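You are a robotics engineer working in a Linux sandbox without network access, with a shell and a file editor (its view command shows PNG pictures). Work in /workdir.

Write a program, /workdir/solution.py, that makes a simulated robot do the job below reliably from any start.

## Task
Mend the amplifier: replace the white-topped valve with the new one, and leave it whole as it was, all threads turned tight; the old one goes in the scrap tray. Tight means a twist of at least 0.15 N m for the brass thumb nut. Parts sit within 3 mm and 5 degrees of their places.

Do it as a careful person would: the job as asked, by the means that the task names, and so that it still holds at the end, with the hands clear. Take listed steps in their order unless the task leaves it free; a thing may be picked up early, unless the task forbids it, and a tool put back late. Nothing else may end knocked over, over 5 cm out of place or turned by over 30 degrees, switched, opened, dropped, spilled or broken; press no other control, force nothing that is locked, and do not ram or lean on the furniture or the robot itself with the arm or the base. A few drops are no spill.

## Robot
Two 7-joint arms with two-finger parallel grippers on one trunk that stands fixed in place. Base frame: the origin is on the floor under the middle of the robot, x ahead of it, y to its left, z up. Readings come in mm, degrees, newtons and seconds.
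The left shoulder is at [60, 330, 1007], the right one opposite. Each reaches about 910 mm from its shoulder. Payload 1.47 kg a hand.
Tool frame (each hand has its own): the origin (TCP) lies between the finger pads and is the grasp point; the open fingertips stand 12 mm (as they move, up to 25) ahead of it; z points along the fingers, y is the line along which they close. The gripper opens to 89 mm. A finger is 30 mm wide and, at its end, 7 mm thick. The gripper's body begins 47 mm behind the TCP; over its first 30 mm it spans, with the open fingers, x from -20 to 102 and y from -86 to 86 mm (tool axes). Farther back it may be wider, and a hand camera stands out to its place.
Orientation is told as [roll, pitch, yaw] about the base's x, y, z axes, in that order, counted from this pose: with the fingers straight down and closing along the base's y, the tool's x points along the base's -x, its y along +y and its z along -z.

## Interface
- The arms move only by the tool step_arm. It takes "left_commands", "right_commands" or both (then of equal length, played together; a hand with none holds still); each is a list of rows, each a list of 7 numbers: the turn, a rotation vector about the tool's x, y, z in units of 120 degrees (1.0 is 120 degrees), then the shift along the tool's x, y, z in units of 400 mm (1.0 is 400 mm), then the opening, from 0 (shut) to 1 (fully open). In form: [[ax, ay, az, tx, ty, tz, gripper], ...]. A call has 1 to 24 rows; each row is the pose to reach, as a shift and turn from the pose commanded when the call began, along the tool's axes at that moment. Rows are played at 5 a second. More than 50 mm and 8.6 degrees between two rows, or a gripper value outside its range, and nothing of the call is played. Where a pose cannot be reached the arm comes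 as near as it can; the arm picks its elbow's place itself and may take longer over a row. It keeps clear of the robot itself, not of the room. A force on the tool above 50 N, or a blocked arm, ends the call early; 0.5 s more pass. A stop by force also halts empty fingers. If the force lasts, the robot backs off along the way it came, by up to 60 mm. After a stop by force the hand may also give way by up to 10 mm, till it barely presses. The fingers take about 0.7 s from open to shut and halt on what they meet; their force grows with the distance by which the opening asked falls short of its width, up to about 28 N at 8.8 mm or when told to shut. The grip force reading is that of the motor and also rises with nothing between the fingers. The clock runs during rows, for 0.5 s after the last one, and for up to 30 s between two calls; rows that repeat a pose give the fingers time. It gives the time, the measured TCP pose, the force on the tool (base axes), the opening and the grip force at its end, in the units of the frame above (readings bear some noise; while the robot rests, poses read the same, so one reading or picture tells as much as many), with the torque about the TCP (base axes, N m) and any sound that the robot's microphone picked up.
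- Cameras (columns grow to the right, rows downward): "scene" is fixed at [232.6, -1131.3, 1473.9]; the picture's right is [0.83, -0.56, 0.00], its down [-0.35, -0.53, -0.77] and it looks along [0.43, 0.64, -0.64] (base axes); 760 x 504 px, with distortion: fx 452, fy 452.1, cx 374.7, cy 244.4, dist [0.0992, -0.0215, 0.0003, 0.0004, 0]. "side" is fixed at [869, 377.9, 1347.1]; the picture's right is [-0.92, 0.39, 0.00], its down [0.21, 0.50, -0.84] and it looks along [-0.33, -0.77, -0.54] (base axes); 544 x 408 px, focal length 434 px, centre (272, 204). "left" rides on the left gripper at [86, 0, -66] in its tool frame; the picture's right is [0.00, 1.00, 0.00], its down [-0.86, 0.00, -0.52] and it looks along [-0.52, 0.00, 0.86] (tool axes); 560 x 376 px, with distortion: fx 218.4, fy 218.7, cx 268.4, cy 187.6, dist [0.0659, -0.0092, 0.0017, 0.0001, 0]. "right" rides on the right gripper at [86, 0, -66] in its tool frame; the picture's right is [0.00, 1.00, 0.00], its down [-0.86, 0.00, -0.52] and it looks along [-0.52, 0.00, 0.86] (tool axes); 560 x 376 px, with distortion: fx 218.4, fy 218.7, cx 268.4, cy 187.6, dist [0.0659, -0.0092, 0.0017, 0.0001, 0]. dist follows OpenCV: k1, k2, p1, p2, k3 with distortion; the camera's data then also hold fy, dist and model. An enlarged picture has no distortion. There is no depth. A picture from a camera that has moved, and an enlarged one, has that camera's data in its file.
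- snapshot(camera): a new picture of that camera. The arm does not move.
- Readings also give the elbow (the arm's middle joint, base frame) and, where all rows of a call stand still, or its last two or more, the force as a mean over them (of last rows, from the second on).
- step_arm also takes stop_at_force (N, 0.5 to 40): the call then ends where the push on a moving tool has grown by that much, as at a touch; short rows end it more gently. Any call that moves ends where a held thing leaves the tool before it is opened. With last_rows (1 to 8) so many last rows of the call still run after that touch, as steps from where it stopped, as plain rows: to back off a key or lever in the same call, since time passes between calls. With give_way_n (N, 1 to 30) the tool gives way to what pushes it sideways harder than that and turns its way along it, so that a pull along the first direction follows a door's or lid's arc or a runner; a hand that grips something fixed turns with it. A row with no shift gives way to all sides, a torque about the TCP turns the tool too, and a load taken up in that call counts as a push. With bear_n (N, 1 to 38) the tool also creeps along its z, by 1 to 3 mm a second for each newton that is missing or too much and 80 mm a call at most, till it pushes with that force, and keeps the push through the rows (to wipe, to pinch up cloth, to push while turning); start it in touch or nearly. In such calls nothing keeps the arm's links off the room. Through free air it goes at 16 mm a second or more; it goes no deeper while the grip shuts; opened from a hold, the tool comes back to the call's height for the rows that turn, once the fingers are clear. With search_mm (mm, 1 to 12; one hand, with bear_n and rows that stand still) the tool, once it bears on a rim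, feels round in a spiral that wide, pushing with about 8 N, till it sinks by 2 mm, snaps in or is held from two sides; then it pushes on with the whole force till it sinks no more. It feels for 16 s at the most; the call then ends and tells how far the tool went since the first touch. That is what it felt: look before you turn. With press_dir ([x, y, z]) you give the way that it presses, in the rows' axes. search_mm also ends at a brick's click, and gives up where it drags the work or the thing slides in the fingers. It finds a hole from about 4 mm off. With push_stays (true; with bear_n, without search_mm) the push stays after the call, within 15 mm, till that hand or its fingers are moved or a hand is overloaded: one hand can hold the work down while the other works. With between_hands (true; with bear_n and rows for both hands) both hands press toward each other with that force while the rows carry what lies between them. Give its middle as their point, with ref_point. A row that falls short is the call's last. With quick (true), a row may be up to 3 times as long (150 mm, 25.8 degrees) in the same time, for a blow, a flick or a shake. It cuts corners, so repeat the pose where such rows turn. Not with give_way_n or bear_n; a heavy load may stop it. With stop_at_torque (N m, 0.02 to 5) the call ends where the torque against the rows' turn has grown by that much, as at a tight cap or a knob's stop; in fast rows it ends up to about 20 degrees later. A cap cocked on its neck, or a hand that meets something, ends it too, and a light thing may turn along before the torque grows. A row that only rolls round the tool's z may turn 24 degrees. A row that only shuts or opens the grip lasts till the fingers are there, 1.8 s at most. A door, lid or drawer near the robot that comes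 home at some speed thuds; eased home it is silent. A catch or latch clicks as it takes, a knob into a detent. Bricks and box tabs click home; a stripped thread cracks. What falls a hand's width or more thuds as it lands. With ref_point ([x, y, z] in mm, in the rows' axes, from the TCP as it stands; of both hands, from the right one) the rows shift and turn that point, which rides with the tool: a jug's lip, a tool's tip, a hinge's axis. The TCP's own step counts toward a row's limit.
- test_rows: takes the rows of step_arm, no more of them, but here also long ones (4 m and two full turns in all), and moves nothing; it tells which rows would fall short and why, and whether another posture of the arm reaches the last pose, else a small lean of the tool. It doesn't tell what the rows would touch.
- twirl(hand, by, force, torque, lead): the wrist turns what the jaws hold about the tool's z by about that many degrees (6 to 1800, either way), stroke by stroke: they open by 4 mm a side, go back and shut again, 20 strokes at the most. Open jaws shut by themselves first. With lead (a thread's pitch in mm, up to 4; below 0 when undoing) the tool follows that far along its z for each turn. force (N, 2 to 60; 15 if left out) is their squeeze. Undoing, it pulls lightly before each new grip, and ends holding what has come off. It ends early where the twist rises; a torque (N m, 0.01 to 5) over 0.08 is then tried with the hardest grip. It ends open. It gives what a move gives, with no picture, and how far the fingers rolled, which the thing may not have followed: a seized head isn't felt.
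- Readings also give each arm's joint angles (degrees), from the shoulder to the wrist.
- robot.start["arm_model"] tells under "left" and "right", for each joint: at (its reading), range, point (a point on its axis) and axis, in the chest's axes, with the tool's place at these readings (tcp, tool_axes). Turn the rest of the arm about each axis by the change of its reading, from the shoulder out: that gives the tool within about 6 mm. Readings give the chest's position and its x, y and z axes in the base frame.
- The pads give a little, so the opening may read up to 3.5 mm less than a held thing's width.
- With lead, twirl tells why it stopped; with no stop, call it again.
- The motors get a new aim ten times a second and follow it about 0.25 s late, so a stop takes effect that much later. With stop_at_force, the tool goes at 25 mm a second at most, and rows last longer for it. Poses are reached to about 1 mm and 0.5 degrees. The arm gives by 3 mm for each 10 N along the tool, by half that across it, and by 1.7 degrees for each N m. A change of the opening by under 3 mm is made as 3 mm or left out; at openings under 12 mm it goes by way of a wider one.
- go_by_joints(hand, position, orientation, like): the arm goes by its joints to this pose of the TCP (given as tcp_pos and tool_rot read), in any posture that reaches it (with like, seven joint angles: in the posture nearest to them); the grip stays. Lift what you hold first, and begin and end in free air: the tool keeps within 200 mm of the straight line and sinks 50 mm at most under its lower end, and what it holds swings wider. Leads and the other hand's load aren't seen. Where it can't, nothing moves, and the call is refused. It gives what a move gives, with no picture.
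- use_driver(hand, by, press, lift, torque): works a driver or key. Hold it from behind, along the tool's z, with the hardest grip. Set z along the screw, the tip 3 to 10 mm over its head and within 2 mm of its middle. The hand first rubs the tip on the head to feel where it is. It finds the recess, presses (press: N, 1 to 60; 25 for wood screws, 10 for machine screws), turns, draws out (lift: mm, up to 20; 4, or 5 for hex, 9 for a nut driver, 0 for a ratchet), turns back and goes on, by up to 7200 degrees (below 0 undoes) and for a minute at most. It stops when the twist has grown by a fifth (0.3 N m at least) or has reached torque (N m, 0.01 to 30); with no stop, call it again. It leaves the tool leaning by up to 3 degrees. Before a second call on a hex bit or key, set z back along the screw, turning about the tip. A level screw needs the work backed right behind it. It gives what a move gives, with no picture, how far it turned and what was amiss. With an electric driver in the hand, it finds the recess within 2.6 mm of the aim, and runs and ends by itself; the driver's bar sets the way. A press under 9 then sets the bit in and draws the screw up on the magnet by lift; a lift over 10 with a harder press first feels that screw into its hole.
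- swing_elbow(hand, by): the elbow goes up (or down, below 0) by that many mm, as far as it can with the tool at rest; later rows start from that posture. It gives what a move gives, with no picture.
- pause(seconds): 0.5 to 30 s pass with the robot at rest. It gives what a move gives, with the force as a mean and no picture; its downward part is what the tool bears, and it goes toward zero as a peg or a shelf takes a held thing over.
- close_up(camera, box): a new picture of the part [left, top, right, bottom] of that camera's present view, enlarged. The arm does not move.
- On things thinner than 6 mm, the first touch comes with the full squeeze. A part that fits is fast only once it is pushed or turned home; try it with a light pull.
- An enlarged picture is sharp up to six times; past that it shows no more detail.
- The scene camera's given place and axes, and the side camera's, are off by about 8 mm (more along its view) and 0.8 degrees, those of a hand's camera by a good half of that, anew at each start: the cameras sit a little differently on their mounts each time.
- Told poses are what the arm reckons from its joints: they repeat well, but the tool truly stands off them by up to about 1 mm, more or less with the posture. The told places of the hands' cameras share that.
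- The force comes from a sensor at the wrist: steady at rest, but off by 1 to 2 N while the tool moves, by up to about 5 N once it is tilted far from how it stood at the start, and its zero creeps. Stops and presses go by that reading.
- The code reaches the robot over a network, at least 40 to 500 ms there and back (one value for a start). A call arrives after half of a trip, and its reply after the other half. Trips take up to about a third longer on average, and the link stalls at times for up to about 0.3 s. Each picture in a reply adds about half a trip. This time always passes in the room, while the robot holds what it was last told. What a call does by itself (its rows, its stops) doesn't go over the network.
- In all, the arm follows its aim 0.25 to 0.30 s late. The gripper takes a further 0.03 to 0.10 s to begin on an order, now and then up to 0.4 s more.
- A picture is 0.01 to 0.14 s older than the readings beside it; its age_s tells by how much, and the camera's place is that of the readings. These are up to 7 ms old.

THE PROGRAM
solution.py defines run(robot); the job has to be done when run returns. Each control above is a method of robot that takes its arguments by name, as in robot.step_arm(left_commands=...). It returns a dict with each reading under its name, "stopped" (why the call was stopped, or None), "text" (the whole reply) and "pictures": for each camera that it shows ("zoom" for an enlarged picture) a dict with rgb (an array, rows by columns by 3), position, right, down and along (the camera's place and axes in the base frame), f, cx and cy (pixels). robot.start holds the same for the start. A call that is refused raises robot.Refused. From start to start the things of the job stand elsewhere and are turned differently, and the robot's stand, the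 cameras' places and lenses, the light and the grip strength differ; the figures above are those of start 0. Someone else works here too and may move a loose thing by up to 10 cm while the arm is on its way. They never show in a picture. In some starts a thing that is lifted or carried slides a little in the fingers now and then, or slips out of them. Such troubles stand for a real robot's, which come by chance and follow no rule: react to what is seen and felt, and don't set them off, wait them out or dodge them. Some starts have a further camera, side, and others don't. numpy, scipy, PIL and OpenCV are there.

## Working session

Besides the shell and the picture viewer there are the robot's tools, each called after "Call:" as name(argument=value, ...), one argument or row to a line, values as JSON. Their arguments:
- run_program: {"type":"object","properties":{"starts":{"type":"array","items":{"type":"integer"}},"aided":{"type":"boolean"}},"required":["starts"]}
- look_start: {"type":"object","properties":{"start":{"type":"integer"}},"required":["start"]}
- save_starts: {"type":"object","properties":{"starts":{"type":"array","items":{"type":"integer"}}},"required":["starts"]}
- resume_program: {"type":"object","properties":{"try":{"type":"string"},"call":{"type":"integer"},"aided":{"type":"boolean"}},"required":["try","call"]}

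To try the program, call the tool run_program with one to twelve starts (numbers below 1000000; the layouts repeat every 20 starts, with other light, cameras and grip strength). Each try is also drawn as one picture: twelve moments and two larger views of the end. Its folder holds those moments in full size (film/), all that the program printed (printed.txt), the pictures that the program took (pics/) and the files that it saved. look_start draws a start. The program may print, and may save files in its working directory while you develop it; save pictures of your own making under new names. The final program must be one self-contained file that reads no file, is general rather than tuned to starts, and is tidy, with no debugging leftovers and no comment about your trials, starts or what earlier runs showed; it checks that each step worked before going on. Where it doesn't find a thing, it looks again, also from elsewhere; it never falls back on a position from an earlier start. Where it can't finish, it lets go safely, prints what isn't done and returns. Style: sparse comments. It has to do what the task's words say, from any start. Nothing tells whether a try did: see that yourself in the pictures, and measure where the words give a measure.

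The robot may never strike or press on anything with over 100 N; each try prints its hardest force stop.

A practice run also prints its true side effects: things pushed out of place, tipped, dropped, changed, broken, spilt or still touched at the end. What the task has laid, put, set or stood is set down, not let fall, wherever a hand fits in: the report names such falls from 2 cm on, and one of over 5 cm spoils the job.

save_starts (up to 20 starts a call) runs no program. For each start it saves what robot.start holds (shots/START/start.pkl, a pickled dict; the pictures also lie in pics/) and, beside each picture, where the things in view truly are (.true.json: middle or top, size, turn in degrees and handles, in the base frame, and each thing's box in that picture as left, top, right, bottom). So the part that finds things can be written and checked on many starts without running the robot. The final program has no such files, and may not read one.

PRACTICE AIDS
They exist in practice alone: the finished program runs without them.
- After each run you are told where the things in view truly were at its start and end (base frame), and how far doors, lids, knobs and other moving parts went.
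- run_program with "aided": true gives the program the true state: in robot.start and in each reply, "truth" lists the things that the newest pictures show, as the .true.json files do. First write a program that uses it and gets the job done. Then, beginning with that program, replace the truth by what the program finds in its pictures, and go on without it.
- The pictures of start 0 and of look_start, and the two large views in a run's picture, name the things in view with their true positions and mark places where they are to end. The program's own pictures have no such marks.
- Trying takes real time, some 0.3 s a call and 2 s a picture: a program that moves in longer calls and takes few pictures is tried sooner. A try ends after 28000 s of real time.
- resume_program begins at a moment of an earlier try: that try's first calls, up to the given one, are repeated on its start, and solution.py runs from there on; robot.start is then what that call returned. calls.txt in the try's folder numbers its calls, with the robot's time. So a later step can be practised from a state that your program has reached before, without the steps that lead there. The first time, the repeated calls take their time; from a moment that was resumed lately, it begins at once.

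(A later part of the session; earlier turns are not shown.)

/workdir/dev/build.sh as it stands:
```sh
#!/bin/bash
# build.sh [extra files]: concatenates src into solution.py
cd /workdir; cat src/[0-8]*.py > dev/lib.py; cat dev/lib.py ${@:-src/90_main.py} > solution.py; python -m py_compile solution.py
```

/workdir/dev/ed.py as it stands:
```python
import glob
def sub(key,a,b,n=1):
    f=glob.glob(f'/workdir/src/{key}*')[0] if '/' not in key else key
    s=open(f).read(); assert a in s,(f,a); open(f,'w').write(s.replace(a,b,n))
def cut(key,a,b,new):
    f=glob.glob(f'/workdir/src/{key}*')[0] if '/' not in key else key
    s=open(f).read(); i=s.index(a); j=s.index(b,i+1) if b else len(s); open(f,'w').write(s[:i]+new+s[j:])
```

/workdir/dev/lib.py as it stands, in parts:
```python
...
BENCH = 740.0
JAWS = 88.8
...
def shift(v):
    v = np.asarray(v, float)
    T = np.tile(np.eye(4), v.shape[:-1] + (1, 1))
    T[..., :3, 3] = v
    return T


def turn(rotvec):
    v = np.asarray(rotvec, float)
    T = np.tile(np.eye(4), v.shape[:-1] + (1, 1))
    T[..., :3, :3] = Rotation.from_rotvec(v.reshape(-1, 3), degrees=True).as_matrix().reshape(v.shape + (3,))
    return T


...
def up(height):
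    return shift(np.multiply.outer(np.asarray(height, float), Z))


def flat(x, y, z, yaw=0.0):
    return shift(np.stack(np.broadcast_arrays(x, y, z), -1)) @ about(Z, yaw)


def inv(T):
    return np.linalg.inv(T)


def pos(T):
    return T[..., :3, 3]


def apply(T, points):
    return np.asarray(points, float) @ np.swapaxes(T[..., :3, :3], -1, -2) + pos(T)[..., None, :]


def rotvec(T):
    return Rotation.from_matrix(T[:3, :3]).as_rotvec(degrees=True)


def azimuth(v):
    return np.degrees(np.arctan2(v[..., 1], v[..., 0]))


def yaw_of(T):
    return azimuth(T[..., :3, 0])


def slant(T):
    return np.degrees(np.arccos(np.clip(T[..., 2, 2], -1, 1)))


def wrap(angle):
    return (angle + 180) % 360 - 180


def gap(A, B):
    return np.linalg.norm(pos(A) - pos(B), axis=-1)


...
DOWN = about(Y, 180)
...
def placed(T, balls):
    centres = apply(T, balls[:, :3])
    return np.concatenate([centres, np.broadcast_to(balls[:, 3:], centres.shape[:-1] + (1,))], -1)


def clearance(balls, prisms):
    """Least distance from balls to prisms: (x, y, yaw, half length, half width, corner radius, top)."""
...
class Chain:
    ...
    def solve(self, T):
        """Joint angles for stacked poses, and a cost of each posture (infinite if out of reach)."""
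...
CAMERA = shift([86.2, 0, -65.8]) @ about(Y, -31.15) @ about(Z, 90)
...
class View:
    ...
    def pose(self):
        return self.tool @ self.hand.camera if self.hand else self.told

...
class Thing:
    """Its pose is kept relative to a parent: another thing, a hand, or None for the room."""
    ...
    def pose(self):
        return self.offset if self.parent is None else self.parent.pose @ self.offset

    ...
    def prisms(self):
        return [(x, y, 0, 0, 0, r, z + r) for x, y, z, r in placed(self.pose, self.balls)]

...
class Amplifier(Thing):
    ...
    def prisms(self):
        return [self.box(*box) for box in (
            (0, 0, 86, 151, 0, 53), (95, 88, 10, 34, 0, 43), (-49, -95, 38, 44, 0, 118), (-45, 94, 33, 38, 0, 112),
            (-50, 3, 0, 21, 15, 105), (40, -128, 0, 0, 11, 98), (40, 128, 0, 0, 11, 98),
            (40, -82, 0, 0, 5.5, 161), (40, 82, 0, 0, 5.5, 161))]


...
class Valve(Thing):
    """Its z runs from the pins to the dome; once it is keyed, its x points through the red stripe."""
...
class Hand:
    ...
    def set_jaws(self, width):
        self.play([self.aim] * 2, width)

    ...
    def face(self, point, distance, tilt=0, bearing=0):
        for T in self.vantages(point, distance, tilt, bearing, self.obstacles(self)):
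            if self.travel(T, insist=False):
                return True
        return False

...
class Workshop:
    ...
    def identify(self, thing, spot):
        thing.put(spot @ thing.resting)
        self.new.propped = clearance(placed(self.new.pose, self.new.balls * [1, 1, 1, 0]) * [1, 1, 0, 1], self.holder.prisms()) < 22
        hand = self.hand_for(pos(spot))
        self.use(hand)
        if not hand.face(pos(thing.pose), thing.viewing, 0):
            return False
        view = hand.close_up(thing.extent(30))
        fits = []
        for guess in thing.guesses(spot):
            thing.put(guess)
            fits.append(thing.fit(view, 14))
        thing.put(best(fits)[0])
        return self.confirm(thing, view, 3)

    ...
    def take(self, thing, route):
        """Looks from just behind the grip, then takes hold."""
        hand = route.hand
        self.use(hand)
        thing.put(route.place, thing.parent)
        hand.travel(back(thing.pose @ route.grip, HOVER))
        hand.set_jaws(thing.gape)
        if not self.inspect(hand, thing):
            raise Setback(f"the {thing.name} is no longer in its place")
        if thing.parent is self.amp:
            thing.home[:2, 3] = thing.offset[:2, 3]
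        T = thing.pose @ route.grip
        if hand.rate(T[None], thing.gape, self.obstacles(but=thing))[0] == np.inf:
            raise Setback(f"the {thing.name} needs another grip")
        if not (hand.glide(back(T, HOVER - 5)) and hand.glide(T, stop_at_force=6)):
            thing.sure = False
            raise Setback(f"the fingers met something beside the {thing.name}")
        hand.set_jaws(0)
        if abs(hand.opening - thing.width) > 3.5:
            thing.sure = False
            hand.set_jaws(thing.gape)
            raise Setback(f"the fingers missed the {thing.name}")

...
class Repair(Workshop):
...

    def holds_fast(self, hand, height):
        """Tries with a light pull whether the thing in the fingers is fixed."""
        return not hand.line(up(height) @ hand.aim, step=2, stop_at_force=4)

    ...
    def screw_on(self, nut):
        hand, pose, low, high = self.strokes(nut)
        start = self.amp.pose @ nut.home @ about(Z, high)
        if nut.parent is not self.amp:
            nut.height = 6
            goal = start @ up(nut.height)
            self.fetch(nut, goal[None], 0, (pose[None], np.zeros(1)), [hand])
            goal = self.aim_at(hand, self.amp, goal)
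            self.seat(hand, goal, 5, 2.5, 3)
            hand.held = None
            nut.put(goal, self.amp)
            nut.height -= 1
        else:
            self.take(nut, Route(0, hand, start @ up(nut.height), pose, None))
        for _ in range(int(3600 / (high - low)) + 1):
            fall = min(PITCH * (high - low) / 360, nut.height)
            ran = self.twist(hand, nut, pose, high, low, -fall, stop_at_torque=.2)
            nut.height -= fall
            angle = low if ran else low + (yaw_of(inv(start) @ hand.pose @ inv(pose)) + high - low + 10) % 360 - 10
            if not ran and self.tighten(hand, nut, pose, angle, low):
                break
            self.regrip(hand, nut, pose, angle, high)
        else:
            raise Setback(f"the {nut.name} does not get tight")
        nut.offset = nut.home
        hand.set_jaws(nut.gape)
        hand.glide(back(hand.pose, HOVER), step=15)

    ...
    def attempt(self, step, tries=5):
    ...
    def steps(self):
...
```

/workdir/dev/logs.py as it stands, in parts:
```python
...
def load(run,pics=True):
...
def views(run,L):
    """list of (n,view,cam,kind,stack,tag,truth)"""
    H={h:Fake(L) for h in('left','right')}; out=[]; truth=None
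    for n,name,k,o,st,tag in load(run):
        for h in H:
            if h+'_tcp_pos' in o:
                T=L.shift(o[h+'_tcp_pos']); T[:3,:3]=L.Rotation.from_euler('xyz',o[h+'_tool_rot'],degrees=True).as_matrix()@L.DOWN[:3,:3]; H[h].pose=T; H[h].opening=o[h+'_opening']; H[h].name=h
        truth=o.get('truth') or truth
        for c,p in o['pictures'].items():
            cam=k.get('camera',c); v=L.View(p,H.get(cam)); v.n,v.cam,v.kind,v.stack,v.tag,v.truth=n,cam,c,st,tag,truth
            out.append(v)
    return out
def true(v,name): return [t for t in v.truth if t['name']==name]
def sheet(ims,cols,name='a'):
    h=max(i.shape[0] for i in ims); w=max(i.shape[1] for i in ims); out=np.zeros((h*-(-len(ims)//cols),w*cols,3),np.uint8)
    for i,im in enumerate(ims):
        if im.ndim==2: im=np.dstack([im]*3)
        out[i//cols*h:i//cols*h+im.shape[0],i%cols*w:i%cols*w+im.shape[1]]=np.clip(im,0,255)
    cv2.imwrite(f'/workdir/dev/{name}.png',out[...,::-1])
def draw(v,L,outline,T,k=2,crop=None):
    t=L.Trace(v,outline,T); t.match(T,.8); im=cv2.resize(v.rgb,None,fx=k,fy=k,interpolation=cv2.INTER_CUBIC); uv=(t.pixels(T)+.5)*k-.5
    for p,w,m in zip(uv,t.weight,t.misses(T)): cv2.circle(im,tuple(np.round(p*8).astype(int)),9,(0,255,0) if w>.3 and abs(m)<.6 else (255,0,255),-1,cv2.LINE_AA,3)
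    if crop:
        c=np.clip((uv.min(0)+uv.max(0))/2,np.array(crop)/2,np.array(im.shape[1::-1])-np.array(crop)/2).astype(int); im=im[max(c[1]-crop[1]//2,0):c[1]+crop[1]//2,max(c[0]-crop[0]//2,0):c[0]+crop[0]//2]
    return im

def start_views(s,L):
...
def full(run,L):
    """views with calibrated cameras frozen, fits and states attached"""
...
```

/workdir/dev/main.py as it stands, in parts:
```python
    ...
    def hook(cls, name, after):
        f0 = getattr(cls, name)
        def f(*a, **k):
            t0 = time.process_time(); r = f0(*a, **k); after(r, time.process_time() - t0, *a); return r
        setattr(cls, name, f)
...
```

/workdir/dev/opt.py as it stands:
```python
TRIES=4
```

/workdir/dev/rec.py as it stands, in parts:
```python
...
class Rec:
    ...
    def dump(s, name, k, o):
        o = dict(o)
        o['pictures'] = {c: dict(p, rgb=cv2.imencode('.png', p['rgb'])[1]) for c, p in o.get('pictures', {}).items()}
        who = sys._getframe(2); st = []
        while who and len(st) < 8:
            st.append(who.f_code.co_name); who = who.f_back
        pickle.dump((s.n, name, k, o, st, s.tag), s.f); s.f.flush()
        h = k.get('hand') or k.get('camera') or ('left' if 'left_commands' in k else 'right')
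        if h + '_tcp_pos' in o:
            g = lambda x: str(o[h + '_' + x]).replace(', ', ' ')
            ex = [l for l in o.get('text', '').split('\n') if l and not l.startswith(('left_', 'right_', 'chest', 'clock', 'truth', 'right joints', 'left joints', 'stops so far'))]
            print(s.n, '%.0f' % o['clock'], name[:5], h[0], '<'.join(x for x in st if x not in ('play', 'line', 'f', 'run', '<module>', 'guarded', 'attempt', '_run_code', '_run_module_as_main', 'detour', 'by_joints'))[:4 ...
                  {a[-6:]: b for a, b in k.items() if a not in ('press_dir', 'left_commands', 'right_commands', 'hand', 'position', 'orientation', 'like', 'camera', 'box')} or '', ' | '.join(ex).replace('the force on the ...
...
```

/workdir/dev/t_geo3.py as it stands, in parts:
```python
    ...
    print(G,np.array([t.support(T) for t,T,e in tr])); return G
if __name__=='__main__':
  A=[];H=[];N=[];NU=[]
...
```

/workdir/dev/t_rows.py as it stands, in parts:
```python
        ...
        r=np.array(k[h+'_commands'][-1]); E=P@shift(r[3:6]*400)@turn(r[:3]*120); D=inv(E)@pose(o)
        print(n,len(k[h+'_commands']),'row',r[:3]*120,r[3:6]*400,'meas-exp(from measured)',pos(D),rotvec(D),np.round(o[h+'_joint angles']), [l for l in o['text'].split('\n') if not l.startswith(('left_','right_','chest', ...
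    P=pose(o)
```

```bash
cd /workdir; cat > dev/mk_lay.py <<'E'
import sys,glob; sys.path.insert(0,'dev')
from logs import *; import lib as L
lay=pickle.load(open('dev/layouts.pkl','rb')); out={}
for s in range(20):
    T={}
    for t in start_views(s,L)[0].truth: 
        if t['name']!='valve' or t['centre'][2]<800: T.setdefault(t['name'],t)
    for d in sorted(glob.glob('runs/01[1-4]_start%d'%s)):
        for r in load(d[5:],False)[:40]:
            for t in r[3].get('truth') or []:
                if t['name']!='valve' or t['centre'][2]<800: T.setdefault(t['name'],t)
    g=lambda n:(*(T[n].get('centre') or T[n]['top'])[:2],T[n]['yaw']) if n in T else None
    out[s]=dict(amp=g('valve power amplifier'),tray=g('poweramp scrap') or g('scrap tray'),holder=g('valve holder') or (*lay[s]['holder'][:2],-90),new=g('valve'))
    print(s,out[s])
pickle.dump(out,open('dev/lay2.pkl','wb'))
E
python dev/mk_lay.py | tail -4
cat > dev/mock.py <<'E'
"""kinematic mock: checks logic and planning, not vision"""
import sys,time,pickle,traceback; sys.path.insert(0,'/workdir/dev')
import numpy as np, lib as L; from lib import *
LAY=pickle.load(open('/workdir/dev/lay2.pkl','rb'))
def stack():
    f=sys._getframe(1); o=[]
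    while f: o.append(f.f_code.co_name); f=f.f_back
    return o
class Mock:
    class Refused(Exception): pass
    def __init__(s,n):
        s.start=pickle.load(open(f'/workdir/shots/{n%20}/start.pkl','rb')); s.o={k:v for k,v in s.start.items() if k!='pictures'}; s.n=0; s.turned=0; s.hook=lambda *a:None; s.log=[]
    def put(s,h,T,q=None):
        H=s.H[h]
        if q is None:
            q,c=H.chain.solve(T[None]); q=q[0]
            if c[0]==np.inf: s.log.append('unreach@'+'<'.join(stack()[4:7]))
        s.o[h+'_tcp_pos']=pos(T).tolist(); s.o[h+'_tool_rot']=Rotation.from_matrix((T@DOWN)[:3,:3]).as_euler('xyz',degrees=True).tolist(); s.o[h+'_joint angles']=list(q); s.T[h]=T
    def go_by_joints(s,hand,position,orientation,like):
        T=shift(position); T[:3,:3]=Rotation.from_euler('xyz',orientation,degrees=True).as_matrix()@DOWN[:3,:3]; s.put(hand,T,like); s.n+=1
        return s.reply(hand,None)
    def reply(s,h,stopped):
        return dict(s.o,stopped=s.hook(s,h,stack()) or stopped,text='')
    def step_arm(s,**k):
        h='left' if 'left_commands' in k else 'right'; rows=np.array(k[h+'_commands']); st=stack(); s.n+=1; stopped=None
        d=np.diff(np.vstack([np.zeros(7),rows]),axis=0)
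        assert len(rows)<=24 and np.linalg.norm(d[:,3:6],axis=1).max()*400<=50 and rows[:,6].max()<=1, st
        for a,b in zip(np.vstack([np.zeros(7),rows]),rows):
            v=rotvec(inv(turn(a[:3]*120))@turn(b[:3]*120)); assert np.linalg.norm(v)<=8.6 or (np.linalg.norm(v[:2])<.7 and abs(v[2])<=24),(v,st)
        r=rows[-1]; T=s.T[h]@shift(r[3:6]*400)@turn(r[:3]*120); s.o[h+'_wrist_torque']=[0,0,.3*('tighten' in st)]
        if 'stop_at_force' in k:
            if 'holds_fast' in st:
                s.turned+=1
                if 'unscrew' not in st or s.turned%3: T,stopped=s.T[h],'force'
            elif 'lay' in st: T,stopped=up(8)@T,'force'
            elif 'seat' in st: T,stopped=up(7)@T,'force'
            elif 'take' not in st: T,stopped=s.T[h],'force'
        if 'stop_at_torque' in k and min(n.height for n in s.w.nuts if gap(n.pose,T)<60)<.3: stopped='torque'; T=s.T[h]@shift(rows[2,3:6]*400)@turn(rows[2,:3]*120)
        s.put(h,T)
        if r[6]>0: s.o[h+'_opening']=r[6]*JAWS
        elif s.H[h].jaws>0: s.o[h+'_opening']=min((t for t in s.w.things if hasattr(t,'width') and t.offset is not None),key=lambda t:gap(t.pose@up(10*isinstance(t,Nut)),T@up(15))).width
        return s.reply(h,stopped)
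    def picture(s,c):
        p=dict(s.start['pictures'][c]); p['rgb']=p['rgb']*0; s.n+=1
        if c in s.T:
            C=s.T[c]@CAMERA; p.update(position=pos(C),right=C[:3,0],down=C[:3,1],along=C[:3,2])
        return p
    def snapshot(s,camera): return dict(pictures={camera:s.picture(camera)})
    def close_up(s,camera,box): return dict(pictures=dict(zoom=s.picture(camera)))
real_seek,real_over=L.seek,L.overhead
def setup(n):
    R=Mock(n); w=Repair(R); R.w=w; R.H={h.name:h for h in w.hands}; R.T={h.name:h.pose for h in w.hands}; l=LAY[n%20]
    F=lambda p,d=0:flat(p[0],p[1],BENCH,p[2]+d)
    R.true={w.amp:F(l['amp'],-90),w.tray:F(l['tray'],90),w.holder:F(l['holder']),w.new:F(l['new'],-90)@w.new.resting}
    def seek(views,patches,yaws,*a,**k):
        for t,T in R.true.items():
            if t.patches is patches: return flat(*pos(T)[:2],BENCH,azimuth(T[:3,2]) if isinstance(t,Valve) else yaw_of(T)),.9
        return real_seek(views,patches,yaws,*a,**k)
    L.seek=seek; L.overhead=lambda views,*a,**k:real_over([v for v in views if v.rgb.any()],*a,**k)
    def fit(t,v,reach):
        if t in R.true and t.parent is None:
            return (R.true[t],.9) if gap(R.true[t],t.pose)<reach+8 else (t.pose,.1)
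        return t.pose,.9
    Thing.fit=fit; Thing.fit_held=lambda t,v,s:(t.offset,.9); Valve.stripe=lambda t,v:0. if t.keyed or abs(wrap(yaw_of(t.pose)-yaw_of(w.amp.pose)))<5 or getattr(t,'seen',0) else setattr(t,'seen',1) or 37.*n%360
    def cal(s,h,*a):
        h.set_jaws(JAWS); p=apply(s.amp.pose,[[0,0,110]])[0]
        assert sum(h.face(p,230,25,azimuth(p-h.chain.shoulder)+d) for d in(-120,-40,40,120))>2
        h.calibrated=s.amp.sure=True; s.amp.put(R.true[s.amp])
    Workshop.calibrate=cal; Repair.whiteness=lambda s,k:k[1,3]
    lift=Workshop.lift
    def lift2(h,t,*a): R.true.pop(t,None); R.log.append('%s%s%.0f'%(t.name[0],h.name[0].upper(),slant(inv(inv(t.pose)@h.pose)@DOWN))); lift(w,h,t,*a)
    w.lift=lift2
    return R,w
def go(n,prep=None):
    R,w=setup(n); t0=time.time()
    if prep: prep(R,w)
    try:
        for name,step in w.steps(): w.attempt(step)
        res='ok'
    except Setback as e: res='FAILED %s: %s'%(name,e)
    except Exception: res='CRASH '+name+traceback.format_exc()[-700:]
    print(n,res,R.n,'calls %.0fs'%(time.time()-t0),*R.log,flush=True)
if __name__=='__main__':
    for n in sys.argv[1:] or range(20): go(int(n))
E
python - <<'E'
import sys; sys.path.insert(0,'/workdir/dev')
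from ed import *
sub('60','''        self.new.propped = clearance(placed(self.new.pose, self.new.balls * [1, 1, 1, 0]) * [1, 1, 0, 1], self.holder.prisms()) < 22
''','''        thing.propped = gap(spot, self.holder.pose) < 95
''')
E
dev/build.sh dev/rec.py dev/main.py dev/opt.py; (python dev/mock.py 0 1 2 3 4 5 6 7 8 9 > /tmp/m0 2>&1 & python dev/mock.py 10 11 12 13 14 15 16 17 18 19 > /tmp/m1 2>&1; wait); cat /tmp/m0 /tmp/m1 | cut -c1-250 | head -70
```

```text
16 {'amp': (648.0, 203.0, -106.0), 'tray': (658.0, 469.0, -67.0), 'holder': (638.0, -219.0, -103.0), 'new': (534.0, -185.0, -23.0)}
17 {'amp': (679.0, 51.0, -54.0), 'tray': (658.0, 396.0, -87.0), 'holder': (610.0, -257.0, -80.0), 'new': (533.0, -357.0, 50.0)}
18 {'amp': (666.0, -101.0, -76.0), 'tray': (595.0, 220.0, -104.0), 'holder': (np.float64(620.0), np.float64(-473.0), -90), 'new': (745.0, -479.0, 158.0)}
19 {'amp': (688.0, -93.0, -80.0), 'tray': (655.0, 300.0, -101.0), 'holder': (np.float64(622.0), np.float64(-380.0), -90), 'new': (728.0, -374.0, -178.0)}
0 ok 345 calls 60s unreach@cal<use<survey fR0 sR0 bR0 oR20 nR90 nR65 nR16 nR16 bR0 sR0 fR0
1 ok 317 calls 59s fR0 sR0 bR0 oR10 nR110 nR55 nR0 bR0 sR0 fR0
/workdir/dev/lib.py:952: UserWarning: Gimbal lock detected. Setting third angle to zero since it is not possible to uniquely determine all angles.
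  if not (near and self.line_is_free(self.pose, goal, prisms, 12) or self.detour(goal, prisms)):
/workdir/dev/lib.py:985: UserWarning: Gimbal lock detected. Setting third angle to zero since it is not possible to uniquely determine all angles.
  self.read(self.robot.go_by_joints(hand=self.name, position=pos(goal).tolist(),
/workdir/dev/lib.py:826: UserWarning: Gimbal lock detected. Setting third angle to zero since it is not possible to uniquely determine all angles.
  self.read(self.robot.step_arm(**{f"{self.name}_commands": rows}, **options))
2 ok 305 calls 47s unreach@cal<use<survey fR0 sR0 bR0 oR20 nR90 nR0 bR0 sR0 fR0
3 ok 305 calls 51s unreach@cal<use<survey fR0 sR0 bR0 oR20 nR35 nR0 bR0 sR0 fR0
4 ok 309 calls 60s unreach@cal<use<survey fR0 sL0 bL0 oL20 nR65 nR0 bL0 sL0 fR0
5 ok 304 calls 51s fR0 sR0 bR0 oR20 nR65 nR0 bR0 sR0 fR0
6 ok 316 calls 57s unreach@cal<use<survey fL0 sL0 bL0 oL10 nR35 nR8 bL0 sL0 fL0
7 ok 326 calls 65s unreach@cal<use<survey fL0 sL0 bL0 oL10 nL110 nR65 nL8 bL0 sL0 fL0
8 ok 309 calls 57s unreach@cal<use<survey fR0 sR0 bR0 oL20 nR65 nR0 bR0 sR0 fR0
9 ok 321 calls 57s fR0 sR0 bR0 oR10 nR110 nR45 nR0 bR0 sR0 fR0
10 ok 315 calls 50s unreach@cal<use<survey fR0 sR0 bR0 oR20 nR78 nR35 nR8 bR0 sR0 fR0
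11 ok 396 calls 58s unreach@cal<use<survey fR12 sL0 bL0 oL10 nR65 nR8 bL0 sL0 fR12
Setback: there is no room on the bench for the bar
Setback: there is no room on the bench for the bar
Setback: there is no room on the bench for the bar
Setback: there is no room on the bench for the bar
Setback: there is no room on the bench for the bar
12 FAILED take off the bar: there is no room on the bench for the bar 138 calls 24s unreach@cal<use<survey fL0 sL0
13 ok 319 calls 55s fR0 sR0 bR0 oL30 nR110 nR65 nR0 bR0 sR0 fR0
14 ok 348 calls 68s unreach@cal<use<survey fL0 sL0 bL0 oL10 nL110 nL65 nL24 nL16 bL0 sL0 fL0
15 ok 308 calls 55s fR0 sR0 bR0 oR20 nR35 nR0 bR0 sR0 fR0
16 ok 317 calls 56s unreach@cal<use<survey fL0 sL0 bR20 oL10 nR65 nR16 bR20 sL0 fL0
17 ok 366 calls 61s unreach@cal<use<survey fR8 sL0 bR0 oL10 nR65 nR0 bR0 sL0 fR8
/workdir/dev/lib.py:952: UserWarning: Gimbal lock detected. Setting third angle to zero since it is not possible to uniquely determine all angles.
  if not (near and self.line_is_free(self.pose, goal, prisms, 12) or self.detour(goal, prisms)):
/workdir/dev/lib.py:985: UserWarning: Gimbal lock detected. Setting third angle to zero since it is not possible to uniquely determine all angles.
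  self.read(self.robot.go_by_joints(hand=self.name, position=pos(goal).tolist(),
/workdir/dev/lib.py:826: UserWarning: Gimbal lock detected. Setting third angle to zero since it is not possible to uniquely determine all angles.
  self.read(self.robot.step_arm(**{f"{self.name}_commands": rows}, **options))
18 ok 313 calls 57s unreach@cal<use<survey fR0 sR0 bR0 oL20 nR90 nR0 bR0 sR0 fR0
19 ok 305 calls 51s fR0 sR0 bR0 oL20 nR65 nR0 bR0 sR0 fR0
```

Call:
run_program(
  starts=[1,2,5,6,8,9,10,12,13,15,16,17],
  aided=true,
)

```text
start 1: the program ran to its end; ended at 227 s after 98 calls; force stops 0; side effects: none; picture: runs/015_start1/film.png
truly, at the start (base frame, mm): valve power amplifier middle [405.0, -480.0, 821.0], turned -141.0 degrees; retaining bar middle [380.0, -448.0, 884.0], turned -141.0 degrees; valve middle [408.0, -426.0, 840.0], turned -141.0 degrees; valve middle [191.0, -714.0, 755.0], turned -137.0 degrees; brass thumb nut middle [444.0, -397.0, 897.0], turned -141.0 degrees; brass thumb nut middle [316.0, -500.0, 897.0], turned -141.0 degrees; white-topped valve middle [352.0, -471.0, 840.0], turned -141.0 degrees; poweramp scrap top [659.0, -165.0, 744.0], turned -133.0 degrees; power amplifier level knob middle [291.0, -453.0, 771.0], turned to 100.0 degrees (shut 0.0, open 270.0); power amplifier presence knob middle [256.0, -482.0, 771.0], turned to 100.0 degrees (shut 0.0, open 270.0); valve holder middle [250.0, -646.0, 752.0], turned -135.0 degrees; amplifier leaflet middle [636.0, -668.0, 873.0], turned -151.0 degrees
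truly, at the end (base frame, mm): valve power amplifier middle [405.0, -480.0, 821.0], turned -141.0 degrees; retaining bar middle [380.0, -448.0, 884.0], turned -141.0 degrees; valve middle [408.0, -426.0, 840.0], turned -141.0 degrees; valve middle [191.0, -714.0, 755.0], turned -137.0 degrees; brass thumb nut middle [444.0, -397.0, 897.0], turned -141.0 degrees; brass thumb nut middle [290.0, -790.0, 746.0], turned 155.0 degrees; white-topped valve middle [352.0, -471.0, 840.0], turned -141.0 degrees; poweramp scrap top [659.0, -165.0, 744.0], turned -133.0 degrees; power amplifier level knob middle [291.0, -453.0, 771.0], turned to 100.0 degrees (shut 0.0, open 270.0); power amplifier presence knob middle [256.0, -482.0, 771.0], turned to 100.0 degrees (shut 0.0, open 270.0); amplifier leaflet middle [636.0, -668.0, 873.0], turned -151.0 degrees; valve holder middle [250.0, -646.0, 752.0], turned -135.0 degrees; scrap tray middle [659.0, -165.0, 755.0], turned -133.0 degrees
truly, parts that move: power amplifier level knob turns from 0 (shut) to 270 (open) degrees: 100 at the start, 100 to 100 on the way, 100 at the end; power amplifier presence knob turns from 0 (shut) to 270 (open) degrees: 100 at the start, 100 to 100 on the way, 100 at the end
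Setback: the second nut is no longer in its place
Setback: the second nut is no longer in its place
Setback: the second nut is no longer in its place
Setback: the second nut is no longer in its place
Not done from: take off the second nut

start 2: the program ran to its end; ended at 244 s after 99 calls; force stops 0; side effects: none; picture: runs/015_start2/film.png
truly, at the start (base frame, mm): valve power amplifier middle [694.0, -275.0, 821.0], turned -82.0 degrees; retaining bar middle [654.0, -281.0, 884.0], turned -82.0 degrees; valve middle [649.0, -245.0, 840.0], turned -82.0 degrees; valve middle [663.0, -617.0, 761.0], turned 49.0 degrees; brass thumb nut middle [643.0, -199.0, 897.0], turned -82.0 degrees; brass thumb nut middle [665.0, -362.0, 897.0], turned -82.0 degrees; white-topped valve middle [659.0, -316.0, 840.0], turned -82.0 degrees; poweramp scrap top [631.0, 64.0, 744.0], turned -76.0 degrees; power amplifier presence knob middle [618.0, -404.0, 771.0], turned to 100.0 degrees (shut 0.0, open 270.0); power amplifier level knob middle [612.0, -359.0, 771.0], turned to 100.0 degrees (shut 0.0, open 270.0); scrap tray middle [631.0, 64.0, 755.0], turned -76.0 degrees; valve holder middle [626.0, -593.0, 752.0], turned -99.0 degrees
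truly, at the end (base frame, mm): valve power amplifier middle [694.0, -275.0, 821.0], turned -82.0 degrees; retaining bar middle [654.0, -281.0, 884.0], turned -82.0 degrees; valve middle [649.0, -245.0, 840.0], turned -82.0 degrees; valve middle [663.0, -617.0, 761.0], turned 49.0 degrees; brass thumb nut middle [643.0, -199.0, 897.0], turned -82.0 degrees; brass thumb nut middle [711.0, -493.0, 746.0], turned -142.0 degrees; white-topped valve middle [659.0, -316.0, 840.0], turned -82.0 degrees; poweramp scrap top [631.0, 64.0, 744.0], turned -76.0 degrees; power amplifier level knob middle [612.0, -359.0, 771.0], turned to 100.0 degrees (shut 0.0, open 270.0); power amplifier presence knob middle [618.0, -404.0, 771.0], turned to 100.0 degrees (shut 0.0, open 270.0); scrap tray middle [631.0, 64.0, 755.0], turned -76.0 degrees; amplifier leaflet middle [970.0, -380.0, 873.0], turned -99.0 degrees
truly, parts that move: power amplifier presence knob turns from 0 (shut) to 270 (open) degrees: 100 at the start, 100 to 100 on the way, 100 at the end; power amplifier level knob turns from 0 (shut) to 270 (open) degrees: 100 at the start, 100 to 100 on the way, 100 at the end
Setback: the second nut is no longer in its place
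Setback: the second nut is no longer in its place
Setback: the second nut is no longer in its place
Setback: the second nut is no longer in its place
Not done from: take off the second nut

start 5: the program ran to its end; ended at 229 s after 103 calls; force stops 0; side effects: none; picture: runs/015_start5/film.png
truly, at the start (base frame, mm): valve power amplifier middle [667.0, -226.0, 821.0], turned -111.0 degrees; retaining bar middle [630.0, -211.0, 884.0], turned -111.0 degrees; valve middle [643.0, -178.0, 840.0], turned -111.0 degrees; valve middle [755.0, -505.0, 755.0], turned 176.0 degrees; brass thumb nut middle [659.0, -135.0, 897.0], turned -111.0 degrees; brass thumb nut middle [600.0, -288.0, 897.0], turned -111.0 degrees; white-topped valve middle [617.0, -245.0, 840.0], turned -111.0 degrees; poweramp scrap top [619.0, 146.0, 744.0], turned -99.0 degrees
truly, at the end (base frame, mm): valve power amplifier middle [667.0, -226.0, 821.0], turned -111.0 degrees; retaining bar middle [630.0, -211.0, 884.0], turned -111.0 degrees; valve middle [643.0, -178.0, 840.0], turned -111.0 degrees; valve middle [755.0, -505.0, 755.0], turned 176.0 degrees; brass thumb nut middle [659.0, -135.0, 897.0], turned -111.0 degrees; brass thumb nut middle [631.0, -611.0, 746.0], turned -131.0 degrees; white-topped valve middle [617.0, -245.0, 840.0], turned -111.0 degrees; poweramp scrap top [619.0, 146.0, 744.0], turned -99.0 degrees; power amplifier level knob middle [555.0, -260.0, 771.0], turned to 100.0 degrees (shut 0.0, open 270.0); power amplifier presence knob middle [539.0, -302.0, 771.0], turned to 100.0 degrees (shut 0.0, open 270.0); scrap tray middle [619.0, 146.0, 755.0], turned -99.0 degrees; amplifier leaflet middle [959.0, -296.0, 873.0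], turned -89.0 degrees; valve holder middle [642.0, -470.0, 752.0], turned -81.0 degrees
truly, parts that move: power amplifier level knob turns from 0 (shut) to 270 (open) degrees: 100 at the start, 100 to 100 on the way, 100 at the end; power amplifier presence knob turns from 0 (shut) to 270 (open) degrees: 100 at the start, 100 to 100 on the way, 100 at the end
Setback: the second nut is no longer in its place
Setback: the second nut is no longer in its place
Setback: the second nut is no longer in its place
Setback: the second nut is no longer in its place
Not done from: take off the second nut

start 6: the program ran to its end; ended at 727 s after 334 calls; force stops 0; side effects: none; picture: runs/015_start6/film.png
truly, at the start (base frame, mm): valve power amplifier middle [696.0, 86.0, 821.0], turned -104.0 degrees; retaining bar middle [657.0, 96.0, 884.0], turned -104.0 degrees; valve middle [666.0, 131.0, 840.0], turned -104.0 degrees; valve middle [556.0, -220.0, 755.0], turned -54.0 degrees; brass thumb nut middle [677.0, 175.0, 897.0], turned -104.0 degrees; brass thumb nut middle [637.0, 16.0, 897.0], turned -104.0 degrees; white-topped valve middle [648.0, 61.0, 840.0], turned -104.0 degrees; poweramp scrap top [630.0, 399.0, 744.0], turned -92.0 degrees; power amplifier presence knob middle [578.0, -5.0, 771.0], turned to 100.0 degrees (shut 0.0, open 270.0); power amplifier level knob middle [589.0, 38.0, 771.0], turned to 100.0 degrees (shut 0.0, open 270.0)
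truly, at the end (base frame, mm): valve power amplifier middle [696.0, 86.0, 821.0], turned -104.0 degrees; retaining bar middle [658.0, 96.0, 884.0], turned -104.0 degrees; valve middle [666.0, 131.0, 840.0], turned -104.0 degrees; valve middle [649.0, 61.0, 840.0], turned -102.0 degrees; brass thumb nut middle [677.0, 175.0, 897.0], turned 72.0 degrees; brass thumb nut middle [637.0, 16.0, 897.0], turned 46.0 degrees; white-topped valve middle [626.0, 393.0, 759.0], turned 37.0 degrees; poweramp scrap top [630.0, 399.0, 744.0], turned -92.0 degrees
truly, parts that move: power amplifier presence knob turns from 0 (shut) to 270 (open) degrees: 100 at the start, 100 to 100 on the way, 100 at the end; power amplifier level knob turns from 0 (shut) to 270 (open) degrees: 100 at the start, 100 to 100 on the way, 100 at the end
done, calls 334

start 8: the program ran to its end; ended at 229 s after 103 calls; force stops 0; side effects: none; picture: runs/015_start8/film.png
truly, at the start (base frame, mm): valve power amplifier middle [672.0, -141.0, 821.0], turned -110.0 degrees; retaining bar middle [634.0, -127.0, 884.0], turned -110.0 degrees; valve middle [647.0, -93.0, 840.0], turned -110.0 degrees; valve middle [528.0, -462.0, 755.0], turned 44.0 degrees; brass thumb nut middle [662.0, -50.0, 897.0], turned -110.0 degrees; brass thumb nut middle [607.0, -204.0, 897.0], turned -110.0 degrees; white-topped valve middle [622.0, -161.0, 840.0], turned -110.0 degrees; poweramp scrap top [656.0, 310.0, 744.0], turned -69.0 degrees; power amplifier presence knob middle [546.0, -220.0, 771.0], turned to 100.0 degrees (shut 0.0, open 270.0); power amplifier level knob middle [561.0, -177.0, 771.0], turned to 100.0 degrees (shut 0.0, open 270.0); valve holder middle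 [617.0, -373.0, 752.0], turned -83.0 degrees
truly, at the end (base frame, mm): valve power amplifier middle [672.0, -141.0, 821.0], turned -110.0 degrees; retaining bar middle [634.0, -127.0, 884.0], turned -110.0 degrees; valve middle [647.0, -93.0, 840.0], turned -110.0 degrees; valve middle [528.0, -462.0, 755.0], turned 44.0 degrees; brass thumb nut middle [662.0, -50.0, 897.0], turned -110.0 degrees; brass thumb nut middle [751.0, -391.0, 746.0], turned -108.0 degrees; white-topped valve middle [622.0, -161.0, 840.0], turned -110.0 degrees; poweramp scrap top [656.0, 310.0, 744.0], turned -69.0 degrees; power amplifier level knob middle [561.0, -177.0, 771.0], turned to 100.0 degrees (shut 0.0, open 270.0); power amplifier presence knob middle [546.0, -220.0, 771.0], turned to 100.0 degrees (shut 0.0, open 270.0); amplifier leaflet middle [971.0, -51.0, 873.0], turned -102.0 degrees; valve holder middle [617.0, -373.0, 752.0], turned -83.0 degrees; scrap tray middle [656.0, 310.0, 755.0], turned -69.0 degrees
truly, parts that move: power amplifier presence knob turns from 0 (shut) to 270 (open) degrees: 100 at the start, 100 to 100 on the way, 100 at the end; power amplifier level knob turns from 0 (shut) to 270 (open) degrees: 100 at the start, 100 to 100 on the way, 100 at the end
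Setback: the second nut is no longer in its place
Setback: the second nut is no longer in its place
Setback: the second nut is no longer in its place
Setback: the second nut is no longer in its place
Not done from: take off the second nut

start 9: the program ran to its end; ended at 721 s after 333 calls; force stops 0; side effects: none; picture: runs/015_start9/film.png
truly, at the start (base frame, mm): valve power amplifier middle [579.0, -430.0, 821.0], turned -115.0 degrees; retaining bar middle [543.0, -413.0, 884.0], turned -115.0 degrees; valve middle [558.0, -381.0, 840.0], turned -115.0 degrees; valve middle [458.0, -657.0, 755.0], turned 140.0 degrees; brass thumb nut middle [578.0, -339.0, 897.0], turned -115.0 degrees; brass thumb nut middle [508.0, -487.0, 897.0], turned -115.0 degrees; white-topped valve middle [528.0, -446.0, 840.0], turned -115.0 degrees; poweramp scrap top [893.0, -92.0, 744.0], turned -124.0 degrees; yellow mini plug middle [322.0, -871.0, 754.0], turned -135.0 degrees; yellow mini plug middle [348.0, -846.0, 754.0], turned -135.0 degrees; red mini plug middle [298.0, -895.0, 754.0], turned -135.0 degrees; green mini plug middle [372.0, -822.0, 754.0], turned -135.0 degrees; red mini plug middle [273.0, -921.0, 754.0], turned -135.0 degrees; green mini plug middle [397.0, -796.0, 754.0], turned -135.0 degrees; valve holder middle [362.0, -575.0, 752.0], turned -107.0 degrees; purple mini plug middle [249.0, -945.0, 754.0], turned -135.0 degrees
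truly, at the end (base frame, mm): valve power amplifier middle [579.0, -430.0, 821.0], turned -115.0 degrees; retaining bar middle [543.0, -413.0, 884.0], turned -116.0 degrees; valve middle [558.0, -381.0, 840.0], turned -115.0 degrees; valve middle [529.0, -446.0, 840.0], turned -117.0 degrees; brass thumb nut middle [578.0, -339.0, 897.0], turned 27.0 degrees; brass thumb nut middle [508.0, -487.0, 897.0], turned 41.0 degrees; white-topped valve middle [894.0, -81.0, 759.0], turned 90.0 degrees; poweramp scrap top [893.0, -92.0, 744.0], turned -124.0 degrees; power amplifier level knob middle [465.0, -456.0, 771.0], turned to 100.0 degrees (shut 0.0, open 270.0); power amplifier presence knob middle [446.0, -497.0, 771.0], turned to 100.0 degrees (shut 0.0, open 270.0)
truly, parts that move: power amplifier level knob turns from 0 (shut) to 270 (open) degrees: 100 at the start, 100 to 100 on the way, 100 at the end; power amplifier presence knob turns from 0 (shut) to 270 (open) degrees: 100 at the start, 100 to 100 on the way, 100 at the end
Setback: row 1 steps farther than a row can; nothing moved
done, calls 333

start 10: the program ran to its end; ended at 727 s after 340 calls; force stops 0; side effects: none; picture: runs/015_start10/film.png
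truly, at the start (base frame, mm): valve power amplifier middle [732.0, -383.0, 821.0], turned -75.0 degrees; retaining bar middle [694.0, -394.0, 884.0], turned -75.0 degrees; valve middle [684.0, -359.0, 840.0], turned -75.0 degrees; valve middle [647.0, -677.0, 761.0], turned 128.0 degrees; brass thumb nut middle [672.0, -315.0, 897.0], turned -75.0 degrees; brass thumb nut middle [715.0, -473.0, 897.0], turned -75.0 degrees; white-topped valve middle [703.0, -428.0, 840.0], turned -75.0 degrees; poweramp scrap top [647.0, 64.0, 744.0], turned -81.0 degrees; scrap tray middle [647.0, 64.0, 755.0], turned -81.0 degrees
truly, at the end (base frame, mm): valve power amplifier middle [732.0, -383.0, 821.0], turned -75.0 degrees; retaining bar middle [694.0, -394.0, 884.0], turned -75.0 degrees; valve middle [684.0, -359.0, 840.0], turned -75.0 degrees; valve middle [704.0, -428.0, 840.0], turned -75.0 degrees; brass thumb nut middle [672.0, -315.0, 897.0], turned 53.0 degrees; brass thumb nut middle [715.0, -473.0, 897.0], turned 85.0 degrees; white-topped valve middle [649.0, 57.0, 759.0], turned 60.0 degrees; poweramp scrap top [647.0, 64.0, 744.0], turned -81.0 degrees
truly, parts that move: power amplifier level knob turns from 0 (shut) to 270 (open) degrees: 100 at the start, 100 to 100 on the way, 100 at the end; power amplifier presence knob turns from 0 (shut) to 270 (open) degrees: 100 at the start, 100 to 100 on the way, 100 at the end
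done, calls 340

start 12: the program ran to its end; ended at 998 s after 441 calls; force stops 0; side effects: none; picture: runs/015_start12/film.png
truly, at the start (base frame, mm): valve power amplifier middle [705.0, 185.0, 821.0], turned -66.0 degrees; retaining bar middle [668.0, 169.0, 884.0], turned -66.0 degrees; valve middle [654.0, 202.0, 840.0], turned -66.0 degrees; valve middle [554.0, -137.0, 755.0], turned -6.0 degrees; brass thumb nut middle [635.0, 244.0, 897.0], turned -66.0 degrees; brass thumb nut middle [702.0, 94.0, 897.0], turned -66.0 degrees; white-topped valve middle [683.0, 136.0, 840.0], turned -66.0 degrees; poweramp scrap top [657.0, 496.0, 744.0], turned -123.0 degrees; power amplifier level knob middle [650.0, 82.0, 771.0], turned to 100.0 degrees (shut 0.0, open 270.0); power amplifier presence knob middle [669.0, 41.0, 771.0], turned to 100.0 degrees (shut 0.0, open 270.0); valve holder middle [682.0, -152.0, 752.0], turned -65.0 degrees
truly, at the end (base frame, mm): valve power amplifier middle [705.0, 185.0, 821.0], turned -66.0 degrees; retaining bar middle [668.0, 169.0, 884.0], turned -66.0 degrees; valve middle [654.0, 202.0, 840.0], turned -66.0 degrees; valve middle [683.0, 136.0, 842.0], turned -64.0 degrees; brass thumb nut middle [635.0, 244.0, 897.0], turned 148.0 degrees; brass thumb nut middle [702.0, 94.0, 897.0], turned 80.0 degrees; white-topped valve middle [665.0, 494.0, 759.0], turned -148.0 degrees; poweramp scrap top [657.0, 496.0, 744.0], turned -123.0 degrees
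truly, parts that move: power amplifier level knob turns from 0 (shut) to 270 (open) degrees: 100 at the start, 100 to 100 on the way, 100 at the end; power amplifier presence knob turns from 0 (shut) to 270 (open) degrees: 100 at the start, 100 to 100 on the way, 100 at the end
Setback: the new valve slid in the fingers
Setback: the first nut was not carried safely
Setback: row 1 steps farther than a row can; nothing moved
done, calls 441

start 13: the program ran to its end; ended at 233 s after 100 calls; force stops 0; side effects: none; picture: runs/015_start13/film.png
truly, at the start (base frame, mm): valve power amplifier middle [702.0, -179.0, 821.0], turned -90.0 degrees; retaining bar middle [662.0, -179.0, 884.0], turned -90.0 degrees; valve middle [661.0, -143.0, 840.0], turned -90.0 degrees; valve middle [792.0, -463.0, 755.0], turned 130.0 degrees; brass thumb nut middle [661.0, -97.0, 897.0], turned -90.0 degrees; brass thumb nut middle [662.0, -261.0, 897.0], turned -90.0 degrees; white-topped valve middle [662.0, -215.0, 840.0], turned -90.0 degrees; poweramp scrap top [700.0, 252.0, 744.0], turned -93.0 degrees
truly, at the end (base frame, mm): valve power amplifier middle [702.0, -179.0, 821.0], turned -90.0 degrees; retaining bar middle [662.0, -179.0, 884.0], turned -90.0 degrees; valve middle [661.0, -143.0, 840.0], turned -90.0 degrees; valve middle [792.0, -463.0, 755.0], turned 130.0 degrees; brass thumb nut middle [661.0, -97.0, 897.0], turned -90.0 degrees; brass thumb nut middle [692.0, -550.0, 746.0], turned -86.0 degrees; white-topped valve middle [662.0, -215.0, 840.0], turned -90.0 degrees; poweramp scrap top [700.0, 252.0, 744.0], turned -93.0 degrees; power amplifier level knob middle [610.0, -251.0, 771.0], turned to 100.0 degrees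 (shut 0.0, open 270.0); power amplifier presence knob middle [610.0, -296.0, 771.0], turned to 100.0 degrees (shut 0.0, open 270.0); valve holder middle [725.0, -389.0, 752.0], turned -84.0 degrees; amplifier leaflet middle [1027.0, -132.0, 873.0], turned -95.0 degrees; scrap tray middle [700.0, 252.0, 755.0], turned -93.0 degrees
truly, parts that move: power amplifier level knob turns from 0 (shut) to 270 (open) degrees: 100 at the start, 100 to 100 on the way, 100 at the end; power amplifier presence knob turns from 0 (shut) to 270 (open) degrees: 100 at the start, 100 to 100 on the way, 100 at the end
Setback: the second nut is no longer in its place
Setback: the second nut is no longer in its place
Setback: the second nut is no longer in its place
Setback: the second nut is no longer in its place
Not done from: take off the second nut

start 15: the program ran to its end; ended at 258 s after 103 calls; force stops 0; side effects: none; picture: runs/015_start15/film.png
truly, at the start (base frame, mm): valve power amplifier middle [693.0, -189.0, 821.0], turned -58.0 degrees; retaining bar middle [659.0, -210.0, 884.0], turned -58.0 degrees; valve middle [640.0, -179.0, 840.0], turned -58.0 degrees; valve middle [644.0, -405.0, 755.0], turned -93.0 degrees; brass thumb nut middle [616.0, -140.0, 897.0], turned -58.0 degrees; brass thumb nut middle [702.0, -280.0, 897.0], turned -58.0 degrees; white-topped valve middle [677.0, -240.0, 840.0], turned -58.0 degrees; poweramp scrap top [654.0, 204.0, 744.0], turned -118.0 degrees
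truly, at the end (base frame, mm): valve power amplifier middle [693.0, -189.0, 821.0], turned -58.0 degrees; retaining bar middle [659.0, -210.0, 884.0], turned -58.0 degrees; valve middle [640.0, -179.0, 840.0], turned -58.0 degrees; valve middle [644.0, -405.0, 755.0], turned -93.0 degrees; brass thumb nut middle [616.0, -140.0, 897.0], turned -58.0 degrees; brass thumb nut middle [731.0, -471.0, 746.0], turned -85.0 degrees; white-topped valve middle [677.0, -240.0, 840.0], turned -58.0 degrees; poweramp scrap top [654.0, 204.0, 744.0], turned -118.0 degrees; power amplifier level knob middle [652.0, -298.0, 771.0], turned to 100.0 degrees (shut 0.0, open 270.0); power amplifier presence knob middle [675.0, -337.0, 771.0], turned to 100.0 degrees (shut 0.0, open 270.0); amplifier leaflet middle [968.0, -253.0, 873.0], turned -87.0 degrees; scrap tray middle [654.0, 204.0, 755.0], turned -118.0 degrees
truly, parts that move: power amplifier level knob turns from 0 (shut) to 270 (open) degrees: 100 at the start, 100 to 100 on the way, 100 at the end; power amplifier presence knob turns from 0 (shut) to 270 (open) degrees: 100 at the start, 100 to 100 on the way, 100 at the end
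Setback: the second nut is no longer in its place
Setback: the second nut is no longer in its place
Setback: the second nut is no longer in its place
Setback: the second nut is no longer in its place
Not done from: take off the second nut

start 16: the program ran to its end; ended at 608 s after 255 calls; force stops 0; side effects: poweramp valve b is still touched; picture: runs/015_start16/film.png
truly, at the start (base frame, mm): valve power amplifier middle [648.0, 203.0, 821.0], turned -106.0 degrees; retaining bar middle [609.0, 214.0, 884.0], turned -106.0 degrees; valve middle [620.0, 249.0, 840.0], turned -106.0 degrees; valve middle [534.0, -185.0, 755.0], turned -23.0 degrees; brass thumb nut middle [633.0, 293.0, 897.0], turned -106.0 degrees; brass thumb nut middle [586.0, 136.0, 897.0], turned -106.0 degrees; white-topped valve middle [599.0, 180.0, 840.0], turned -106.0 degrees; poweramp scrap top [658.0, 469.0, 744.0], turned -67.0 degrees; scrap tray middle [658.0, 469.0, 755.0], turned -67.0 degrees
truly, at the end (base frame, mm): valve power amplifier middle [648.0, 203.0, 821.0], turned -106.0 degrees; retaining bar middle [671.0, -110.0, 746.0], turned 165.0 degrees; valve middle [620.0, 249.0, 840.0], turned -106.0 degrees; valve middle [601.0, 181.0, 918.0], turned -105.0 degrees; brass thumb nut middle [631.0, 611.0, 746.0], turned -41.0 degrees; brass thumb nut middle [630.0, -31.0, 746.0], turned -110.0 degrees; white-topped valve middle [652.0, 476.0, 759.0], turned -32.0 degrees; poweramp scrap top [658.0, 469.0, 744.0], turned -67.0 degrees; power amplifier level knob middle [539.0, 160.0, 771.0], turned to 100.0 degrees (shut 0.0, open 270.0); power amplifier presence knob middle [526.0, 117.0, 771.0], turned to 100.0 degrees (shut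 0.0, open 270.0); scrap tray middle [658.0, 469.0, 755.0], turned -67.0 degrees; amplifier leaflet middle [944.0, 134.0, 873.0], turned -74.0 degrees
truly, parts that move: power amplifier level knob turns from 0 (shut) to 270 (open) degrees: 100 at the start, 100 to 100 on the way, 100 at the end; power amplifier presence knob turns from 0 (shut) to 270 (open) degrees: 100 at the start, 100 to 100 on the way, 100 at the end
Setback: the new valve did not snap into its socket
Setback: the right hand did not get where it was sent
Setback: the new valve slid in the fingers
Setback: the new valve slid in the fingers
Not done from: plug in the new valve

start 17: the program ran to its end; ended at 943 s after 393 calls; force stops 0; side effects: none; picture: runs/015_start17/film.png
truly, at the start (base frame, mm): valve power amplifier middle [679.0, 51.0, 821.0], turned -54.0 degrees; retaining bar middle [646.0, 27.0, 884.0], turned -54.0 degrees; valve middle [625.0, 57.0, 840.0], turned -54.0 degrees; valve middle [533.0, -357.0, 755.0], turned 50.0 degrees; brass thumb nut middle [599.0, 94.0, 897.0], turned -54.0 degrees; brass thumb nut middle [694.0, -39.0, 897.0], turned -54.0 degrees; white-topped valve middle [667.0, -2.0, 840.0], turned -54.0 degrees; poweramp scrap top [658.0, 396.0, 744.0], turned -87.0 degrees
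truly, at the end (base frame, mm): valve power amplifier middle [679.0, 51.0, 821.0], turned -54.0 degrees; retaining bar middle [646.0, 28.0, 884.0], turned -55.0 degrees; valve middle [625.0, 57.0, 840.0], turned -54.0 degrees; valve middle [657.0, 65.0, 805.0], turned -160.0 degrees; brass thumb nut middle [599.0, 94.0, 897.0], turned 108.0 degrees; brass thumb nut middle [694.0, -39.0, 897.0], turned -58.0 degrees; white-topped valve middle [661.0, 391.0, 759.0], turned 54.0 degrees; poweramp scrap top [658.0, 396.0, 744.0], turned -87.0 degrees
truly, parts that move: power amplifier level knob turns from 0 (shut) to 270 (open) degrees: 100 at the start, 100 to 100 on the way, 100 at the end; power amplifier presence knob turns from 0 (shut) to 270 (open) degrees: 100 at the start, 100 to 100 on the way, 100 at the end
done, calls 393
```

```bash
cd /workdir; grep -h "fit second nut" runs/015_start{1,2,5,8,13,15}/trace.txt | cut -c1-120 | awk 'NR%4==1'; cat > dev/t_show.py <<'E'
import sys; sys.path.insert(0,'dev')
from logs import *; import lib as L; from lib import *
# usage: t_show.py cols run:n ...
K={'amplifier':Amplifier,'scrap tray':Tray,'valve holder':Holder,'bar':Bar,'first nut':Nut,'second nut':Nut,'socket':Socket}
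ims=[]; cache={}
for a in sys.argv[2:]:
    run,n=a.split(':'); V=cache.setdefault(run,None) or full(run,L); cache[run]=V
    v=[v for v in V if v.n>=int(n)][0]; v0=v.rgb
    for f in v.fits[-3:]:
        v.rgb=v0; im=draw(v,L,K.get(f['thing'],Valve)('a').outline,f['pose'],1)
        m=(im!=v0).any(-1); out=v0.copy() if f is v.fits[-3:][0] else out; out[m]=im[m]
    ims.append(cv2.putText((out if v.fits else v0).copy(),'%s:%d'%(run[4:],v.n),(5,20),0,.6,(255,255,0),2))
sheet(ims,int(sys.argv[1]))
E
grep -m1 -B3 "fit second nut" runs/015_start{1,2,5,8}/trace.txt | grep set_jaws | cut -c1-100
```

```text
# fit second nut reach 7 sup 0.55 moved [0.5 0.8 0. ] err [ 0.9  1.1 -0.5] yaw -65.0/-141.0 tilt 0.0/0 0.1s
# fit second nut reach 7 sup 0.57 moved [1.3 0.6 0. ] err [ 0.5  1.1 -0.5] yaw -46.0/-82.0 tilt 0.0/0 0.1s
# fit second nut reach 7 sup 0.46 moved [0.4 0.6 0. ] err [ 0.1  1.2 -0.5] yaw -38.8/-111.0 tilt 0.0/0 0.1s
# fit second nut reach 7 sup 0.56 moved [0.3 0.7 0. ] err [ 0.4  0.8 -0.5] yaw -33.8/-110.0 tilt 0.0/0 0.1s
# fit second nut reach 7 sup 0.54 moved [-0.4  0.6  0. ] err [ 0.8  0.8 -0.5] yaw -34.2/-90.0 tilt 0.0/0 0.1s
# fit second nut reach 7 sup 0.51 moved [0.3 0.2 0. ] err [ 0.3  0.7 -0.5] yaw -38.7/-58.0 tilt 0.0/0 0.1s
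runs/015_start1/trace.txt-80 203 step_ r set_jaws<take<unscrew [443.9 -396.7 961.9] [-0.2 0.1 25.0] 
runs/015_start2/trace.txt-81 219 step_ r set_jaws<take<unscrew [643.0 -198.1 961.8] [-0.2 0.0 44.1] 
runs/015_start5/trace.txt-85 207 step_ r set_jaws<take<unscrew [658.9 -134.9 961.3] [0.1 0.1 51.1] F
runs/015_start8/trace.txt-85 208 step_ r set_jaws<take<unscrew [662.1 -49.9 961.6] [0.0 0.1 56.4] F 
```

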